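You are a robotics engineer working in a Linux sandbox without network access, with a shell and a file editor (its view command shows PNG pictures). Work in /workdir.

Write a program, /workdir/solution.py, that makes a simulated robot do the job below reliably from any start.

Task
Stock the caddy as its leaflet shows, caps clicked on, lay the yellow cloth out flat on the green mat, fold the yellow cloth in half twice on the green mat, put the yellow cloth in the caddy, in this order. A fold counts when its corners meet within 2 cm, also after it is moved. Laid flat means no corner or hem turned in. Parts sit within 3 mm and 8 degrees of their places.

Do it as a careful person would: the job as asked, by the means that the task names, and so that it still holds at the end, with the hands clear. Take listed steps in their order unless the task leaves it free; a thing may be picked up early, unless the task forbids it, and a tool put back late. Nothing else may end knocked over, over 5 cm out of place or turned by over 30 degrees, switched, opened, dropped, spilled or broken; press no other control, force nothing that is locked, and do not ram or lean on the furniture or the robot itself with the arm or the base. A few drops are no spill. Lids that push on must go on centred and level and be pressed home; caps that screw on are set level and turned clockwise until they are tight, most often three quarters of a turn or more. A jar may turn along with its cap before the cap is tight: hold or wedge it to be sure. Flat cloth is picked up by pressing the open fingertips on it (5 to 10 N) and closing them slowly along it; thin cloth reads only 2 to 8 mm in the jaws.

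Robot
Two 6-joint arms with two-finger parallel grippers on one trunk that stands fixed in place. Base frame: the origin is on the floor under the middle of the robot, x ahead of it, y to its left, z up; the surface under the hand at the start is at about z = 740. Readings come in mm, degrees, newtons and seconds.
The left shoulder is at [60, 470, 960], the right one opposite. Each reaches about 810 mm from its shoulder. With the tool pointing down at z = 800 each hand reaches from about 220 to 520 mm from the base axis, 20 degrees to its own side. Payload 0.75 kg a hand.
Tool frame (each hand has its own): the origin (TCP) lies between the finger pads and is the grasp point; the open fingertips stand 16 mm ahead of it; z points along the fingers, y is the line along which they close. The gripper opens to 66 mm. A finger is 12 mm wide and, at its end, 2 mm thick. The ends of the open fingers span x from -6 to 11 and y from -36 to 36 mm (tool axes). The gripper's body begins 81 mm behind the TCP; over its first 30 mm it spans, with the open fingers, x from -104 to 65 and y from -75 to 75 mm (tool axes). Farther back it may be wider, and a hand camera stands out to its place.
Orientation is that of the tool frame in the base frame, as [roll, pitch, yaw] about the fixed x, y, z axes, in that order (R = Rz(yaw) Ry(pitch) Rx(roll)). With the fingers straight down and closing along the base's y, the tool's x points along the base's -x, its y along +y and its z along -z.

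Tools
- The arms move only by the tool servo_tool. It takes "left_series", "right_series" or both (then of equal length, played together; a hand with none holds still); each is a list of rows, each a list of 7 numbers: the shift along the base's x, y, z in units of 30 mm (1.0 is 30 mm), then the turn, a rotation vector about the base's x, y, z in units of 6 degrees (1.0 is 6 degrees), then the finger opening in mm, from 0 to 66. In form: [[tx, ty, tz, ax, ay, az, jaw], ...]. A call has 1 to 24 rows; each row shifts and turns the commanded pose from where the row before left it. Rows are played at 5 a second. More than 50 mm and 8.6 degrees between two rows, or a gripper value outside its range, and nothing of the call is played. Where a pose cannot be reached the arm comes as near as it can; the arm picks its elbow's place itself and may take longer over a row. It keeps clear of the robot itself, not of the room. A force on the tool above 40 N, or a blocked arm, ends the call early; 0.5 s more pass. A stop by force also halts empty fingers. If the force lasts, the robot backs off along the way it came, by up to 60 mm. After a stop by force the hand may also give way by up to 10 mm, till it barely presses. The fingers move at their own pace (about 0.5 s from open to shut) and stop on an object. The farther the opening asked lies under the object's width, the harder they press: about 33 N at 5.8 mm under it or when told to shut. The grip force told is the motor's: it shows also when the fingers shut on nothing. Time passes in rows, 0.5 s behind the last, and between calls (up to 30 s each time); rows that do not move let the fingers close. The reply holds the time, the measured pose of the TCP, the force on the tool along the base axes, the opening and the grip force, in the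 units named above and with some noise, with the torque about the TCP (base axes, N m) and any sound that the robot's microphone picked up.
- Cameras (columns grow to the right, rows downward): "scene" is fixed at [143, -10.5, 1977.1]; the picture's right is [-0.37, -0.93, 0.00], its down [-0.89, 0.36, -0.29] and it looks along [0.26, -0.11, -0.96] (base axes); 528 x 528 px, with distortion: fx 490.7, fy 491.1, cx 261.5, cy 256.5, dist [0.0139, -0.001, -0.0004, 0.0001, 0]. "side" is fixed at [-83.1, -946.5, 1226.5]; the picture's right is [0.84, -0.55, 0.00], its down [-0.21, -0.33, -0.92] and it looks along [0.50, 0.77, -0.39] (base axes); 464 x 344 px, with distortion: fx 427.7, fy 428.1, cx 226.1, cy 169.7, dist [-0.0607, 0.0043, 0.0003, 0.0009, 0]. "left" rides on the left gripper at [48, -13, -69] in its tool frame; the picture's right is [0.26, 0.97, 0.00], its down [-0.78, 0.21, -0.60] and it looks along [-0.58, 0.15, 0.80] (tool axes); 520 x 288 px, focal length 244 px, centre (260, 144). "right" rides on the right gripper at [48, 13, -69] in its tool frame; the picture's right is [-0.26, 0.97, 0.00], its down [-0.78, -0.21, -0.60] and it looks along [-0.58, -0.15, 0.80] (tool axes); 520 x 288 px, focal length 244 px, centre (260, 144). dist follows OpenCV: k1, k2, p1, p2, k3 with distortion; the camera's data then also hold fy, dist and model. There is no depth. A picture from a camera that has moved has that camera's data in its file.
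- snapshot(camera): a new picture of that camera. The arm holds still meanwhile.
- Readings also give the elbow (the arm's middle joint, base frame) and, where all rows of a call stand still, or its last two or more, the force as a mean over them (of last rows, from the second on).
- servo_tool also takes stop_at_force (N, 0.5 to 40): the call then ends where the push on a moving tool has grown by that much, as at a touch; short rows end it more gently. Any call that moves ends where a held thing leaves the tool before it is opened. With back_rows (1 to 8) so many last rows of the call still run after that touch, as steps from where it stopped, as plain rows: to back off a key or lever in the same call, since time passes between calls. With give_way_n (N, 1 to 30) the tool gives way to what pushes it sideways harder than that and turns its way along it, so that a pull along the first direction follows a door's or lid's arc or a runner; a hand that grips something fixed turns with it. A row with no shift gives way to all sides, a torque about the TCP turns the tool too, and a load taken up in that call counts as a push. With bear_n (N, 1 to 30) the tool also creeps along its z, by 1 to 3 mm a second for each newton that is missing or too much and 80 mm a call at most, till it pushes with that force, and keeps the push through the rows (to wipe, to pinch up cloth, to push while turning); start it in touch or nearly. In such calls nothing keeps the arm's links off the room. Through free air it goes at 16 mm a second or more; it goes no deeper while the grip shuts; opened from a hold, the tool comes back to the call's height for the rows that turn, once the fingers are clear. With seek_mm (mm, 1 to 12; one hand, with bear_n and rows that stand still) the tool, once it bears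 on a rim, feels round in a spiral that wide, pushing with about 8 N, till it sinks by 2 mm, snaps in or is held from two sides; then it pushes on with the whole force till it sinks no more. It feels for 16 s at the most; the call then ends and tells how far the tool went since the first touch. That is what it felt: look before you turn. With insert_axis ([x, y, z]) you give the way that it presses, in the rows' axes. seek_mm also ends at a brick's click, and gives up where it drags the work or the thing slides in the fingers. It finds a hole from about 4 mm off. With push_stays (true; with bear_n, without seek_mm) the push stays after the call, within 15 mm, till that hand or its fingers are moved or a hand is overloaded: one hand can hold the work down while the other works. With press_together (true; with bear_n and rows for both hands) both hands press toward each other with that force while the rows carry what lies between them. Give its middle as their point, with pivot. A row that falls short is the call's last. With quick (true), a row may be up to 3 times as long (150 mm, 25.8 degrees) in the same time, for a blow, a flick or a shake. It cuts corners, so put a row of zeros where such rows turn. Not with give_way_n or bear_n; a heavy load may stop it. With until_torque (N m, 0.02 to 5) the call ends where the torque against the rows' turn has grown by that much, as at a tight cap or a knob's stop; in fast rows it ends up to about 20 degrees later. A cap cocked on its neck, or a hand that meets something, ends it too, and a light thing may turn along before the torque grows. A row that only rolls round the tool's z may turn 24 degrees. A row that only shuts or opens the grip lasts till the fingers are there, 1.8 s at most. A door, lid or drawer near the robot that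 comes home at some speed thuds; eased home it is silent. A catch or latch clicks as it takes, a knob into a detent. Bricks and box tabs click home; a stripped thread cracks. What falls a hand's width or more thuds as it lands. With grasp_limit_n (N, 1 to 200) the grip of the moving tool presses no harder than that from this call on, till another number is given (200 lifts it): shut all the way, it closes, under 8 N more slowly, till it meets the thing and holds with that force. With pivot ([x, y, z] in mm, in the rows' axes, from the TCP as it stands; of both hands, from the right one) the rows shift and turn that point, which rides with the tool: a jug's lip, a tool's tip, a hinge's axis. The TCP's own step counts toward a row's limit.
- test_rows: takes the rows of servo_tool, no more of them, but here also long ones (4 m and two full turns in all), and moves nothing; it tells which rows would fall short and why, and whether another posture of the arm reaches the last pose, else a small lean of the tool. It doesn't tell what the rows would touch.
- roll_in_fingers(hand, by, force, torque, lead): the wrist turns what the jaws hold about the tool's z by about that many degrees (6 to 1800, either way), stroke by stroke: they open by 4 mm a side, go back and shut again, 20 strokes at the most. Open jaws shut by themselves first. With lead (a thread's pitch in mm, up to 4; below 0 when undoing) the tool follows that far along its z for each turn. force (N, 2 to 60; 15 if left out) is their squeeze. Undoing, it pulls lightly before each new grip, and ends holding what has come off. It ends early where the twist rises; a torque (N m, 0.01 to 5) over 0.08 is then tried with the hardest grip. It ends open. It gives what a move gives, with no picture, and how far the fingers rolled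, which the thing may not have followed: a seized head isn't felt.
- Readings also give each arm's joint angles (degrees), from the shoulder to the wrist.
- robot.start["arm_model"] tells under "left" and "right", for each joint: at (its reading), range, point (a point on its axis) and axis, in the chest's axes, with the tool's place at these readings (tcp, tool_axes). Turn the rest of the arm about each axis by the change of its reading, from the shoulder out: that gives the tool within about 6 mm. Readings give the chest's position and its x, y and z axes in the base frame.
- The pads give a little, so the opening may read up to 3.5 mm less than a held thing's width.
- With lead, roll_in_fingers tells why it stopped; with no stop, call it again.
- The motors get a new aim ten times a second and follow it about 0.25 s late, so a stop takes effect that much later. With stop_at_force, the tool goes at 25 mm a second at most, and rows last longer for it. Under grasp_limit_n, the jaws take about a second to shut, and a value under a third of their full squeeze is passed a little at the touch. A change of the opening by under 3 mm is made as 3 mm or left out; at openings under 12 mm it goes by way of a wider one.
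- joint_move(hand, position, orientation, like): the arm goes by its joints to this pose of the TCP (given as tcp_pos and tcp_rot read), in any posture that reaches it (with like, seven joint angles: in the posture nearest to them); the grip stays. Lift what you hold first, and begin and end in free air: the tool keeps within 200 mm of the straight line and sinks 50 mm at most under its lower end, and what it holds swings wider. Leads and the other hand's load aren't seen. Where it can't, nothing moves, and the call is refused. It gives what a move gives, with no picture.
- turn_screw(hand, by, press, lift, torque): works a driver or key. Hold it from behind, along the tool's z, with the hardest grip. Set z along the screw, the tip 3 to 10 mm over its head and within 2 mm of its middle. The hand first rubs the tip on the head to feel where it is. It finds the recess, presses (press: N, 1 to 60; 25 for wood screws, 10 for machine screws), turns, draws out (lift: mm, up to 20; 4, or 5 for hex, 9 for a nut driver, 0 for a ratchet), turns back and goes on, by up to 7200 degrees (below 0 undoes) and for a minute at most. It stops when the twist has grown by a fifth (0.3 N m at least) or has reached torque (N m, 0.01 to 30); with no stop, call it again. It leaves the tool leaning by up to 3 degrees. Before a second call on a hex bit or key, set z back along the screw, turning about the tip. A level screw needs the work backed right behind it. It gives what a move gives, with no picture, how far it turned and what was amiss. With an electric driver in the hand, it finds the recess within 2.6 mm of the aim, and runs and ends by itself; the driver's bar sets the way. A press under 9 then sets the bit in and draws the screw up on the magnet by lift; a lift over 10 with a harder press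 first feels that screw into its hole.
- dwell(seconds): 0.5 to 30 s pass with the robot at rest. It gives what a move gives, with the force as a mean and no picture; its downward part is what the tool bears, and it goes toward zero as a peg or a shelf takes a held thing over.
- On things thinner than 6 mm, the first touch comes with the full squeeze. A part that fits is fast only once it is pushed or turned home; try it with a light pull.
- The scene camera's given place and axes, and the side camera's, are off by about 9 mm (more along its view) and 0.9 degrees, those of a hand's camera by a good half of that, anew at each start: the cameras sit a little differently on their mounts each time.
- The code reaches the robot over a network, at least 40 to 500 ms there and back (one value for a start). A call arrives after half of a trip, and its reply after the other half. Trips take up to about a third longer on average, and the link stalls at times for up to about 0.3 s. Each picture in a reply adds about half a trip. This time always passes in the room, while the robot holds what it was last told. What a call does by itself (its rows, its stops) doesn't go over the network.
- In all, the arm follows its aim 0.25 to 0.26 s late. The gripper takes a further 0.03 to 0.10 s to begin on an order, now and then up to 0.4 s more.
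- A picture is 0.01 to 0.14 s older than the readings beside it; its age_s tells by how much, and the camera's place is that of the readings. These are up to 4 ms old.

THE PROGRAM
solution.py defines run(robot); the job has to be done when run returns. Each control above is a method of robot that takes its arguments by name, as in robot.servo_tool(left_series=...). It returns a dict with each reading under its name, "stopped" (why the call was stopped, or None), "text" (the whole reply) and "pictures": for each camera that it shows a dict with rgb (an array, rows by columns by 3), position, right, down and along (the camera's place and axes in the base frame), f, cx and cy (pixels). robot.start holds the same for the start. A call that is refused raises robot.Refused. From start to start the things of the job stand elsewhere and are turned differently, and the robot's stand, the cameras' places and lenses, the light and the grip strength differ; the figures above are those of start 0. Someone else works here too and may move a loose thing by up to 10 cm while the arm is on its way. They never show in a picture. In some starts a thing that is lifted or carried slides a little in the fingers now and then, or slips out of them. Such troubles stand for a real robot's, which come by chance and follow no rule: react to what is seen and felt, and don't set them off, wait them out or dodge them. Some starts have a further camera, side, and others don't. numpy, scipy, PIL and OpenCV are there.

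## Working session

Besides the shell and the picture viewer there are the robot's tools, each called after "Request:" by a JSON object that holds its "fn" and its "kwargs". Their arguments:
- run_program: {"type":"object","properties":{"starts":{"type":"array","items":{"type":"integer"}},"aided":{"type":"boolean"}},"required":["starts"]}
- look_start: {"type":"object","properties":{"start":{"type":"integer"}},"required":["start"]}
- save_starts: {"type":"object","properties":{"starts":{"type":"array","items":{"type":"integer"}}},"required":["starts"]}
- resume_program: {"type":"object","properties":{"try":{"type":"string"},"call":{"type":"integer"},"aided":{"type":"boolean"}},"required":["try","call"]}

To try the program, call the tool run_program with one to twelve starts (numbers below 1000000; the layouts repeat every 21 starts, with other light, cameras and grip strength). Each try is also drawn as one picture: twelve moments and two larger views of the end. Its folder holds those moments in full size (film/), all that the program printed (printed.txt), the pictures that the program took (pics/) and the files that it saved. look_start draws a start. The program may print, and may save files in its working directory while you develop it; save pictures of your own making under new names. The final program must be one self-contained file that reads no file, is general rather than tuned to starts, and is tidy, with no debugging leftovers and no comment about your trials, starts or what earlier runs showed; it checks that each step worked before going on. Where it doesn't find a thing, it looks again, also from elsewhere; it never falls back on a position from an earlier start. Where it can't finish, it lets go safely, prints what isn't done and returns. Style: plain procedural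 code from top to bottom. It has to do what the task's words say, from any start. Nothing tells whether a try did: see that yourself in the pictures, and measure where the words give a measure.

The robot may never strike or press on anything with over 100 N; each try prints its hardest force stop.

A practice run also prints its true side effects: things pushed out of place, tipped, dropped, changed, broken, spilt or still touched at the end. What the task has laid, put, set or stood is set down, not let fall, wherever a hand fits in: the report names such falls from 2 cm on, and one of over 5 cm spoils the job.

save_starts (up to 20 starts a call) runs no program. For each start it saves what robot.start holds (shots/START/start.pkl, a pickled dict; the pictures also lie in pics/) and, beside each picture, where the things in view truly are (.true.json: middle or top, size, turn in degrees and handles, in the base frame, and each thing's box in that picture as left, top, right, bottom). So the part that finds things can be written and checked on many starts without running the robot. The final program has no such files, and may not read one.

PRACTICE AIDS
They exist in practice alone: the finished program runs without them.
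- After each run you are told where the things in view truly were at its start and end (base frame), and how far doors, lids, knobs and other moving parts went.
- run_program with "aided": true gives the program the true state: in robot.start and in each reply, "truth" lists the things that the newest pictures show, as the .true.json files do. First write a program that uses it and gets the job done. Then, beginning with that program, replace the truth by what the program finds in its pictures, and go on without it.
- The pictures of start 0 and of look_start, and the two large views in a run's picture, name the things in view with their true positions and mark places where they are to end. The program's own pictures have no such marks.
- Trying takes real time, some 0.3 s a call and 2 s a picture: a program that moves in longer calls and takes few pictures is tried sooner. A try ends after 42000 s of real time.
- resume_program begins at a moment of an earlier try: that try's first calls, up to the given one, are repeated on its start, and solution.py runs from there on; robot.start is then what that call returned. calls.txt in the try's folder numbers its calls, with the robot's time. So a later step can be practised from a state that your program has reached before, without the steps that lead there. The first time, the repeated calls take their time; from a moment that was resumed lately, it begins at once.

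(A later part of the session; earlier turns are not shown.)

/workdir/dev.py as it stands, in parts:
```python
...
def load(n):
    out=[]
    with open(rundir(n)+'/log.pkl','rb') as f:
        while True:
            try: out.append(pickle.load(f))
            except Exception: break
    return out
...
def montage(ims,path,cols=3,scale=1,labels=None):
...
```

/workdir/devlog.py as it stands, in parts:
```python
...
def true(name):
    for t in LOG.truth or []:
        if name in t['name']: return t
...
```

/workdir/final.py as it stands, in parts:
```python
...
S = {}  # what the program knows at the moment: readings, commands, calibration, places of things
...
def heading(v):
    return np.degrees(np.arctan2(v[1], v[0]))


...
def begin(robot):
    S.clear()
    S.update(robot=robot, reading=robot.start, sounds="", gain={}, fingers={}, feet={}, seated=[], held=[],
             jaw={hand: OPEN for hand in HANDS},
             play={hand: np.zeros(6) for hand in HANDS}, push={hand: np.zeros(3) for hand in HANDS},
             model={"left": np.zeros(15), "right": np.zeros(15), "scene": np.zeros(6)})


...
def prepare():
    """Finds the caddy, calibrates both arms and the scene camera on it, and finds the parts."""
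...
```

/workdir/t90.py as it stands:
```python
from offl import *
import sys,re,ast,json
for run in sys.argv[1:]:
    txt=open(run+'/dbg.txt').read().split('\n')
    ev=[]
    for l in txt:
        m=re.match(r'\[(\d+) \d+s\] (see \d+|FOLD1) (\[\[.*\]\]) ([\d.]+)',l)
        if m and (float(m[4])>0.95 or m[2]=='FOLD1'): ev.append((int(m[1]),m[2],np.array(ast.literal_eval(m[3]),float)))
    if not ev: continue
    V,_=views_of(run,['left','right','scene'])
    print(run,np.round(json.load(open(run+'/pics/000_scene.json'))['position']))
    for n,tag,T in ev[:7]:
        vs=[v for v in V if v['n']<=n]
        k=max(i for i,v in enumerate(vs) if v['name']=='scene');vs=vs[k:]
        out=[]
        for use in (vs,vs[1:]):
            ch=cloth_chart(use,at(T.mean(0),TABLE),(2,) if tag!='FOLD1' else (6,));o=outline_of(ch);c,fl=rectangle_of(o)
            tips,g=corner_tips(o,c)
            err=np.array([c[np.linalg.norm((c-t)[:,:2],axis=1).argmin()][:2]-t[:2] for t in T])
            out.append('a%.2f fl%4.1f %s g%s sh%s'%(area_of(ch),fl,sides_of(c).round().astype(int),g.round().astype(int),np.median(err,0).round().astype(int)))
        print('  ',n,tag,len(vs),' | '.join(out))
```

```bash
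cd /workdir && python3 t90.py runs/062_start92 runs/062_start93 runs/062_start84 runs/062_start101 2>&1 | cut -c1-200; cat src/parts.py
```

```text
runs/062_start93 [ 342. -930. 2026.]
   367 see 7 3 a0.99 fl11.9 [279 294 294 298] g[ 5 13  4  2] sh[-2 -3] | a1.01 fl 6.2 [289 293 299 298] g[7 6 3 1] sh[ 1 -2]
   379 see 8 3 a1.03 fl 4.4 [296 294 298 301] g[5 5 0 2] sh[ 2 -1] | a1.03 fl 4.8 [295 293 300 301] g[5 5 3 2] sh[ 3 -1]
   396 see 9 3 a1.03 fl 4.5 [294 295 300 302] g[4 5 1 3] sh[3 0] | a1.03 fl 4.8 [294 294 301 301] g[6 5 2 2] sh[3 0]
   417 FOLD1 3 a0.52 fl 5.6 [150 294 149 301] g[6 5 5 3] sh[ 3 -3] | a0.52 fl 4.2 [149 295 150 300] g[5 7 6 3] sh[ 4 -3]
runs/062_start84 [ 776.  -81. 1984.]
   381 see 7 3 a1.00 fl 5.5 [286 289 296 299] g[2 3 4 5] sh[1 3] | a1.01 fl 5.1 [289 289 300 299] g[2 4 4 5] sh[4 4]
   404 see 9 3 a1.01 fl 4.1 [292 291 295 299] g[3 4 4 4] sh[2 2] | a1.02 fl 3.6 [292 291 299 298] g[4 3 4 4] sh[5 2]
   440 see 11 3 a1.02 fl 4.7 [296 297 293 297] g[3 3 4 2] sh[2 2] | a1.03 fl 3.9 [298 297 298 296] g[2 3 5 1] sh[4 2]
   451 see 12 3 a1.02 fl 3.9 [291 294 296 299] g[2 4 4 3] sh[2 3] | a1.02 fl 3.6 [291 294 300 298] g[2 3 4 3] sh[4 3]
   472 FOLD1 3 a0.53 fl10.7 [149 315 146 299] g[ 7 11 12  8] sh[8 2] | a0.53 fl10.4 [148 315 148 299] g[ 5  9 13 11] sh[10  2]
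   536 see 3 3 a0.99 fl 6.8 [303 296 267 303] g[ 6  7 14  4] sh[1 3] | a1.01 fl 6.0 [299 294 281 303] g[ 6  5 10  5] sh[4 4]
   560 see 5 3 a1.02 fl 5.9 [298 298 283 301] g[3 2 6 3] sh[1 3] | a1.03 fl 4.2 [299 297 289 301] g[3 2 5 3] sh[3 3]
runs/062_start101 [ 680. -141. 1990.]
   483 see 11 3 a0.99 fl16.1 [294 302 296 276] g[ 9  4  6 16] sh[-3 -7] | a1.00 fl17.7 [295 304 296 274] g[ 9  5  6 18] sh[-2 -7]
   495 see 12 3 a1.02 fl 5.5 [296 291 297 296] g[6 4 3 5] sh[-1 -4] | a1.02 fl 6.5 [298 294 297 295] g[6 5 5 7] sh[ 0 -5]
   506 see 13 3 a1.02 fl 5.6 [296 291 297 297] g[6 3 3 5] sh[-1 -4] | a1.02 fl 6.7 [298 293 297 295] g[6 5 4 7] sh[ 0 -5]
   523 see 14 3 a1.02 fl 4.6 [297 291 298 298] g[5 3 3 4] sh[-1 -3] | a1.03 fl 5.4 [299 294 298 296] g[5 4 4 4] sh[ 0 -4]
   570 see 17 3 a1.02 fl 6.6 [296 295 294 298] g[6 3 7 1] sh[ 0 -1] | a1.02 fl 6.0 [297 296 294 297] g[6 6 6 1] sh[ 1 -1]
   593 see 18 3 a1.02 fl 7.4 [296 296 293 297] g[4 6 7 2] sh[ 1 -1] | a1.02 fl 8.3 [297 296 294 296] g[5 7 9 3] sh[ 2 -2]
   614 FOLD1 3 a0.52 fl 7.6 [148 299 146 299] g[ 2  6 10  6] sh[ 3 -2] | a0.51 fl 9.1 [146 299 145 299] g[ 3  7 12  5] sh[ 3 -2]

# ---------------------------------------------------------------- finding the parts

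# Profiles from the foot up: height, radius and the colour above that height. For the flat brush, half its thickness.
PROFILES = {
    "bottle": [(0, 17, "blue"), (28, 17, "pale"), (68, 17, "blue"), (75, 16.5, "blue"), (82, 11, "pale"),
               (86, 11, "pale"), (87, 9, "pale"), (96, 9, "pale"), (97, 6, "pale"), (106, 6, "pale")],
    "tube": [(0, 12, "pale"), (72, 12, "pale"), (73, 11, "pale"), (76, 11, "pale"), (77, 8, "any"), (83, 8, "any")],
    "brush": [(0, 7, "yellow"), (30, 7, "yellow"), (58, 5, "any"), (67, 5, "dark"), (68, 4.2, "dark"), (90, 4.2, "dark")],
    "puffer": [(0, 14, "red"), (26, 14, "red"), (32, 18, "red"), (40, 20.4, "red"), (48, 21, "red"), (57, 19.6, "red"),
               (65, 16, "red"), (71, 11, "red"), (75, 4.5, "dark"), (112, 1.5, "dark")],
    "lid": [(0, 12.3, "green"), (16, 12.3, "green")],
    "cap": [(0, 11, "orange"), (24, 11, "orange")]}
BRUSH_HALF_WIDTH = 12.6
HUES = {"blue": (205, 22, 0.5), "red": (0, 13, 0.6), "orange": (23, 9, 0.45), "yellow": (45, 10, 0.62),
        "green": (122, 17, 0.45), "cloth": (40, 17, 0.4)}


def colour_map(view, colour):
    """How much each pixel looks like a colour, from 0 to 1."""
    maps = view.setdefault("maps", {})
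    if colour not in maps:
        hue, sat, val = hue_sat_val(view)
        level = mat_brightness(view)
        if colour == "mat":
            maps[colour] = mat_colour(view) * (1 - colour_map(view, "green"))
        elif colour == "any":
            maps[colour] = 1 - colour_map(view, "mat")
        elif colour == "pale":
            maps[colour] = ramp(sat, 0.3 + 0.12 * hue_near(hue, 80, 45), 0.2) * ramp(val, 0.5 * level, 0.7 * level)
        elif colour == "dark":
            maps[colour] = ramp(val, 0.75 * level, 0.55 * level) * ramp(sat, 0.55, 0.4)
        else:
            middle, width, least = HUES[colour]
            dim = 0.35 * level if colour == "cloth" else 0.08
            maps[colour] = hue_near(hue, middle, width) * ramp(sat, least - 0.08, least + 0.08) * ramp(val, dim, 1.6 * dim)
    return maps[colour]


def height_of(name):
    return PROFILES[name][-1][0]


def section(name, z):
    """Radius and colour at a height."""
    heights, radii, colours = zip(*PROFILES[name])
    return np.interp(z, heights, radii), colours[np.searchsorted(heights, z, "right") - 1]


def rings(name, step=4.0):
    """Points on a part's surface in its own frame, ring above ring."""
    heights = np.union1d([row[0] for row in PROFILES[name]], np.arange(0, height_of(name), step))
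    round_ = np.array([towards(a) for a in np.arange(0, 360, 7.5)])
    square = round_ / np.linalg.norm(round_, 5, axis=1, keepdims=True)
    radii = [section(name, z)[0] for z in heights]
    return np.array([(square * [r, BRUSH_HALF_WIDTH, 0] if name == "brush" else r * round_) + z * UP
                     for r, z in zip(radii, heights)])


def part_evidence(view, name, feet):
    """For each place of the foot: how far a view speaks for the part standing there, and how much of it is in sight."""
    facing = at((view["t"] - feet).T, np.zeros(len(feet))).T
    facing /= np.maximum(np.linalg.norm(facing, axis=1, keepdims=True), 1e-6)
    across = np.cross(facing, UP)
    total, seen, levels = np.zeros(len(feet)), np.zeros(len(feet)), np.linspace(0.1, 0.92, 7) * height_of(name)
    for z in levels:
        radius, colour = section(name, z)
        like, mat = colour_map(view, colour), colour_map(view, "mat")
        wide = 1.3 * (BRUSH_HALF_WIDTH if name == "brush" else radius) + 4
        inside = project(view, feet + z * UP + radius * np.array([0.6 * facing + k * across for k in (-0.5, 0.5)]))
        outside = project(view, feet + z * UP + wide * np.array([-across, across]))
        free = sample(view["free"], inside, order=0).mean(0)
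        total += free * ((sample(like, inside) - 0.7 * sample(mat, inside)).mean(0)
                         - 0.8 * (sample(like, outside) * sample(view["free"], outside, order=0)).mean(0))
        seen += free
    ground = project(view, feet + 30 * np.array([-across, across, facing]))
    total += 0.25 * seen * (sample(colour_map(view, "mat"), ground).max(0) - 1)
    return total / len(levels), seen / len(levels)


def part_scores(name, views, feet):
    """How well the views together speak for a part at each place of its foot; and the evidence of each view."""
    evidence = np.array([part_evidence(view, name, feet) for view in views])
    return evidence[:, 0].sum(0) / (evidence[:, 1].sum(0) + 0.08 * len(views)), evidence


def search_part(name, views, near, reach):
    """The place near another at which a part's colours fit best, and its score."""
    for span, step in ((reach, 3), (6, 1)):
        feet = near + grid(*[np.arange(-span, span + 1, step)] * 2, 0)
        scores = part_scores(name, views, feet)[0]
        near = feet[scores.argmax()]
    return near, scores.max()


def silhouette(view, points):
    """Those points of a stack of rings that lie on its outline in a view: their indices, pixels and normals."""
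    pixels = project(view, points)
    low = np.clip(pixels.reshape(-1, 2).min(0), -300, 800) - 8
    scaled = np.clip((pixels - low) * 3, 0, 3000)
    mask = np.zeros(tuple(scaled.reshape(-1, 2).max(0)[::-1].astype(int) + 24), np.uint8)
    for pair in zip(scaled, scaled[1:]):
        cv2.fillConvexPoly(mask, cv2.convexHull(np.rint(np.vstack(pair)).astype(np.int32)), 1)
    depth = cv2.distanceTransform(mask, cv2.DIST_L2, 5)
    scaled = scaled.reshape(-1, 2)
    chosen = np.flatnonzero(sample(depth, scaled) < 1.8)
    slope = np.gradient(cv2.GaussianBlur(mask.astype(np.float32), (0, 0), 4))
    normals = -np.c_[sample(slope[1], scaled[chosen]), sample(slope[0], scaled[chosen])]
    normals /= np.maximum(np.linalg.norm(normals, axis=1, keepdims=True), 1e-9)
    _, spread = np.unique(np.rint(scaled[chosen] / 6), axis=0, return_index=True)
    return chosen[spread], pixels.reshape(-1, 2)[chosen[spread]], normals[spread]


def colour_borders(view, name, pose, own):
    """Points on the near side of a part where one colour meets another: as `silhouette`, with the colour inside."""
    out = []
    for below, above in zip(PROFILES[name], PROFILES[name][1:]):
        if below[2] != above[2] and above[1] > 4.6:
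            ring = own[own[:, 0, 2] == above[0]][0]
            placed = ring @ pose[1].T + pose[0]
            outward = np.cross(np.roll(placed, -1, 0) - np.roll(placed, 1, 0), pose[1][:, 2])
            near = np.flatnonzero([unit(n) @ unit(view["t"] - p) > 0.25 for n, p in zip(outward, placed)])
            way, colour = (-1, above[2]) if below[2] in ("pale", "any") else (1, below[2])
            for k in near:
                before, here, after, up = project(view, np.array([placed[k - 1], placed[k], placed[(k + 1) % len(ring)],
                                                                  placed[k] + way * pose[1][:, 2]]))
                normal = unit((after - before)[::-1] * [1, -1])
                out.append((ring[k], here, normal * np.sign(normal @ (up - here)), colour))
    return out


def part_edges(view, name, pose, radius, hidden=None):
    """Points of a part's edges in its own frame with the pixels found for them and normals; and how many were sought.

    Points between the two heights in `hidden` are left out."""
    own = rings(name)
    chosen, start, normals = silhouette(view, own @ pose[1].T + pose[0])
    sought = [(point, pixel, normal, section(name, point[2])[1])
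              for point, pixel, normal in zip(own.reshape(-1, 3)[chosen], start, normals)]
    points, start, normals, colours = map(np.array, zip(*sought, *colour_borders(view, name, pose, own)))
    steps = np.arange(-radius - 2, radius + 2.01, 0.5)
    line = start[:, None] + steps[:, None] * normals[:, None]
    rgb = cv2.GaussianBlur(view["rgb"].astype(np.float32), (0, 0), 0.7)
    profile = np.stack([sample(rgb[..., c], line) for c in range(3)], -1)
    change = np.linalg.norm(profile[:, 5:-3] - profile[:, 3:-5], axis=2)
    like = np.zeros(line.shape[:2])
    for colour in set(colours):
        like[colours == colour] = sample(colour_map(view, colour), line[colours == colour])
    free = sample(view["free"], line, order=0)
    change *= free[:, 8:] * free[:, :-8]
    steps = steps[4:-4]
    strength = change * (0.1 + like[:, :-8]) * (1.25 - like[:, 8:]) * np.exp(-0.7 * (steps / radius)**2)
    row, best = np.arange(len(points)), np.clip(strength.argmax(1), 1, len(steps) - 2)
    before, peak, after = change[row, best - 1], change[row, best], change[row, best + 1]
    offset = steps[best] + 0.5 * np.clip(0.5 * (before - after) / np.minimum(before - 2 * peak + after, -1e-6), -1, 1)
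    in_sight = free[:, free.shape[1] // 2] > 0
    if hidden:
        in_sight &= (points[:, 2] < hidden[0]) | (points[:, 2] > hidden[1])
    found = (strength[row, best] > 3) & in_sight
    return (points[found], (start + offset[:, None] * normals)[found], normals[found]), in_sight.sum()


def fit_part(name, views, pose_for, spread, start, radii=(6, 4, 2.5)):
    """Fits the numbers that `pose_for` turns into a pose. Returns them and the share of the outline that agrees."""
    x = np.array(start, float)

    def errors(x):
        p, R = pose_for(x)
        return np.concatenate([edge_errors(view, e[0] @ R.T + p, *e[1:]) for view, (e, _) in zip(views, edges)])

    for radius in radii:
        edges = [part_edges(view, name, pose_for(x), radius) for view in views]
        x = least_squares(lambda x: np.r_[softened(errors(x), radius / 4), (x - start) / spread], x, x_scale=spread).x
    return x, (np.abs(errors(x)) < 1.3).sum() / max(sum(count for _, count in edges), 25)


def standing(x):
    return at(x, TABLE), turn([0, 0, x[2]])


def fit_standing(name, views, foot):
    """Place and yaw of a part that stands near `foot`, and how well that fits."""
    fits = [fit_part(name, views, standing, np.array([8, 8, 40.0]), [foot[0], foot[1], yaw])
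            for yaw in (np.arange(-75, 90, 30) if name == "brush" else [0])]
    return max(fits, key=lambda fit: fit[1])


def find_part(name, views):
    """Where on the mat a part stands, or None. Its colours suggest places, and its outline decides between them."""
    x, y, _ = S["caddy"]
    feet = grid(np.arange(S["front"] + 14, x + 160, 6), np.arange(y - 300, y + 480, 6), TABLE)
    feet = feet[(np.abs(to_caddy(feet)[:, :2]) > CADDY_HIGH[:2] + 5).any(1)]
    (scores, evidence), highest, best = part_scores(name, views, feet), 0.7, None
    for _ in range(3):
        i = scores.argmax()
        speaks, seen = evidence[:, :, i].T
        clearest = [views[k] for k in np.argsort(-seen - 0.3 * speaks)[:3] if seen[k] > 0.3]
        if clearest and scores[i] > max(0.15, highest - 1):
            foot, score = search_part(name, views, feet[i], 0)
            place, fit = fit_standing(name, clearest, foot)
            dbg("seen", name, place, round(score, 2), round(fit, 2))
            if fit > 0.4 and score + fit > highest:
                highest, best = score + fit, at(place, TABLE)
        scores[np.linalg.norm(feet - feet[i], axis=1) < 35] = -1
    return best
```

```bash
cd /workdir && cat > t104.py <<'E'
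# runs final.py's prepare() against logged pictures
import sys,time
from dev import *
import importlib.util
sp=importlib.util.spec_from_file_location('F','final.py');F=importlib.util.module_from_spec(sp);sp.loader.exec_module(F)
import fake
class Rep(fake.Kin):
    def __init__(s,run):
        s.L=load(run); s.start=s.L[0][3]; super().__init__(s.start,{}); s.i=0; s.n=0; s.log=[]
    def servo_tool(s,**kw):
        s.rep['time']=s.rep['time']+1; r=super().servo_tool(**kw)
        s.log.append(('servo',[(h,len(kw[h+'_series']),r[h+'_tcp_pos'].round().tolist(),np.round(r[h+'_joint angles']).tolist()) for h in F.HANDS if h+'_series' in kw])); return r
    def snapshot(s,camera):
        s.n+=1
        if s.n==1: return {'pictures':{camera:s.start['pictures'][camera]}}
        for j in range(s.i+1,len(s.L)):
            if s.L[j][1]=='snapshot' and s.L[j][2].get('camera')==camera:
                s.i=j; last=[l[3] for l in s.L[:j] if 'time' in l[3]][-1]
                s.rep=dict(last); s.q={h:np.delete(last[h+'_joint angles'],2)*np.array([m,1,1,m,1,m]) for h,m in(('left',-1),('right',1))}
                s.log.append(('snap',camera,j)); return dict(last,pictures=s.L[j][3]['pictures'])
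for run in sys.argv[1:]:
    r=Rep(run); F.begin(r); t=time.time(); F.prepare()
    print(run,round(time.time()-t),{h:(p.round(),round(F.heading(-R[:,0]))) for h,(p,R) in F.S['aside'].items()},F.S['caddy'],F.S['front'],{k:v.round()[:2] for k,v in F.S['feet'].items()})
    for l in r.log[:5]+r.log[-7:]: print('  ',l)
E
python3 t104.py runs/062_start92 runs/062_start93 2>&1 | cut -c1-330; python3 - <<'E'
import pickle
from dev import *
L=load('runs/062_start92'); print([k for k in L[0][3]]); print([ (l[1],[k for k in l[3]]) for l in L[1:3]])
E
```

```text
runs/062_start92 14 {'right': (array([ 139., -686., 1010.]), -70)} [ 495.62 -254.86    1.02] 289.6176881360183 {'bottle': array([ 301., -388.]), 'tube': array([ 375., -473.]), 'brush': array([372.,  91.]), 'puffer': array([415., -68.]), 'lid': array([ 320., -154.]), 'cap': array([ 474., -419.])}
   ('servo', [('left', 10, [373.0, 430.0, 1011.0], [7.0, -8.0, 0.0, 108.0, -0.0, 79.0, -8.0]), ('right', 10, [373.0, -480.0, 1011.0], [-2.0, -8.0, 0.0, 109.0, 0.0, 79.0, -2.0])])
   ('servo', [('right', 9, [139.0, -683.0, 1009.0], [-70.0, -24.0, 0.0, 123.0, 0.0, 81.0, 0.0])])
   ('snap', 'scene', 2)
   ('servo', [('right', 1, [376.0, -481.0, 1010.0], [-2.0, -7.0, 0.0, 108.0, -0.0, 79.0, -2.0])])
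   ('servo', [('right', 6, [289.0, -271.0, 1061.0], [37.0, -6.0, 0.0, 97.0, 6.0, 96.0, 37.0])])
   ('servo', [('left', 6, [353.0, 128.0, 1002.0], [50.0, 28.0, 0.0, 62.0, -2.0, 103.0, -1.0])])
   ('snap', 'left', 31)
   ('servo', [('left', 9, [386.0, 429.0, 1004.0], [9.0, -6.0, 0.0, 107.0, -3.0, 77.0, -10.0])])
   ('servo', [('left', 1, [390.0, 427.0, 1006.0], [9.0, -5.0, 0.0, 106.0, -2.0, 78.0, -10.0]), ('right', 1, [378.0, -486.0, 1006.0], [-2.0, -7.0, 0.0, 108.0, -2.0, 79.0, -2.0])])
   ('servo', [('right', 9, [132.0, -687.0, 1014.0], [-70.0, -25.0, 0.0, 123.0, -2.0, 80.0, -0.0])])
   ('snap', 'scene', 33)
   ('servo', [('right', 1, [379.0, -486.0, 1006.0], [-2.0, -7.0, 0.0, 108.0, -2.0, 79.0, -2.0])])
runs/062_start93 11 {'right': (array([ 318., -651., 1010.]), -35)} [ 498.38 -257.49    0.  ] 253.38075578773027 {'bottle': array([394.,  24.]), 'tube': array([ 384., -438.]), 'brush': array([ 296., -292.]), 'puffer': array([262.,   8.]), 'lid': array([ 299., -348.]), 'cap': array([293., -75.])}
   ('servo', [('left', 9, [373.0, 431.0, 1011.0], [7.0, -8.0, 0.0, 108.0, 0.0, 79.0, -8.0]), ('right', 9, [373.0, -480.0, 1011.0], [-2.0, -8.0, 0.0, 108.0, -0.0, 79.0, -2.0])])
   ('servo', [('right', 5, [322.0, -652.0, 1008.0], [-35.0, -6.0, 0.0, 107.0, 0.0, 79.0, 0.0])])
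   ('snap', 'scene', 2)
   ('servo', [('right', 1, [371.0, -480.0, 1006.0], [-2.0, -7.0, 0.0, 109.0, -0.0, 79.0, -2.0])])
   ('servo', [('right', 7, [277.0, -227.0, 1048.0], [47.0, -5.0, 0.0, 98.0, 2.0, 89.0, 40.0])])
   ('servo', [('left', 6, [347.0, 140.0, 1009.0], [49.0, 28.0, 0.0, 61.0, 1.0, 107.0, 3.0])])
   ('snap', 'left', 31)
   ('servo', [('left', 10, [374.0, 430.0, 1008.0], [7.0, -6.0, 0.0, 107.0, -0.0, 81.0, -6.0])])
   ('servo', [('left', 1, [377.0, 430.0, 1009.0], [7.0, -5.0, 0.0, 106.0, 0.0, 82.0, -6.0]), ('right', 1, [377.0, -482.0, 1009.0], [-2.0, -7.0, 0.0, 108.0, -1.0, 80.0, -1.0])])
   ('servo', [('right', 5, [314.0, -650.0, 1011.0], [-35.0, -8.0, 0.0, 109.0, -1.0, 79.0, 1.0])])
   ('snap', 'scene', 33)
   ('servo', [('right', 1, [375.0, -482.0, 1010.0], [-2.0, -7.0, 0.0, 108.0, -1.0, 79.0, -1.0])])
['stopped', 'text', 'time', 'left_tcp_pos', 'left_tcp_rot', 'left_contact_force', 'left_ft_torque', 'left_gripper_width', 'left_grasp_force', 'left_joint angles', 'left_elbow', 'right_tcp_pos', 'right_tcp_rot', 'right_contact_force', 'right_ft_torque', 'right_gripper_width', 'right_grasp_force', 'right_joint angles', 'right_elbow', 'chest position', 'chest axes', 'truth', 'pictures', 'arm_model']
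[('servo_tool', ['stopped', 'text', 'time', 'left_tcp_pos', 'left_tcp_rot', 'left_contact_force', 'left_ft_torque', 'left_gripper_width', 'left_grasp_force', 'left_joint angles', 'left_elbow', 'right_tcp_pos', 'right_tcp_rot', 'right_contact_force', 'right_ft_torque', 'right_gripper_width', 'right_grasp_force', 'right_joint angles', 'right_elbow', "left joints allow a turn about the tool's z of", "right joints allow a turn about the tool's z of", 'chest position', 'chest axes', 'truth', 'pictures']), ('snapshot', ['stopped', 'text', 'taken', 'truth', 'pictures'])]
```

```bash
cd /workdir && python3 - <<'E'
import glob,json,numpy as np,collections
D=collections.defaultdict(list)
for j in glob.glob('shots/*/**/*.true.json',recursive=True):
    T=json.load(open(j)); T=T if isinstance(T,list) else T.get('things',T)
    for t in T:
        if 'centre' in t: D[t['name']].append([*t['centre'],*(t.get('size') or [0,0,0])])
for k,v in D.items():
    v=np.array(v);print(k,len(v),v.min(0).round(),v.max(0).round())
from dev import *
ims=[cv2.imread(f)[:,:,::-1] for f in ['runs/062_start92/pics/000_scene.png','runs/062_start93/pics/000_scene.png','start0/pics/000_side.png']+sorted(glob.glob('runs/062_start*/pics/000_side.png'))[:3]]
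montage(ims,'v/a.jpg',3)
E
```

```text
blue spray bottle 320 [ 283. -454.  793.   34.   34.  106.] [504.  74. 794.  34.  34. 106.]
swab tube 320 [ 306. -487.  781.   24.   24.   83.] [510. -75. 781.  24.  24.  83.]
yellow dusting brush 320 [ 280. -448.  785.   27.   14.   90.] [ 429. -154.  785.   27.   14.   90.]
red air puffer 320 [ 264. -431.  796.   42.   42.  112.] [504.  41. 796.  42.  42. 112.]
orange spray cap 320 [ 290. -513.  752.   22.   22.   24.] [503.  80. 752.  22.  22.  24.]
green swab lid 320 [ 281. -474.  748.   26.   26.   16.] [ 482. -104.  748.   26.   26.   16.]
yellow cloth 320 [ 424. -137.  755.    0.    0.    0.] [565.  65. 763.   0.   0.   0.]
white cleaning caddy 304 [ 500. -310.  754.  200.  266.   28.] [ 550. -160.  754.  200.  266.   28.]
brass thumb nut 88 [ 357. -676.  750.   22.   22.   21.] [ 357. -570.  750.   22.   22.   21.]
caddy leaflet 96 [ 753. -303.  873.  420.  193.  265.] [ 775. -133.  873.  420.  193.  265.]
finned aluminium block 20 [ 447. -648.  757.   58.   58.   34.] [ 447. -598.  757.   58.   58.   34.]
burnt processor 16 [ 262. -633.  755.   38.   38.    4.] [ 262. -583.  755.   38.   38.    4.]
pink chip rest 16 [ 262. -633.  746.   56.   56.   13.] [ 262. -583.  746.   56.   56.   13.]
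```

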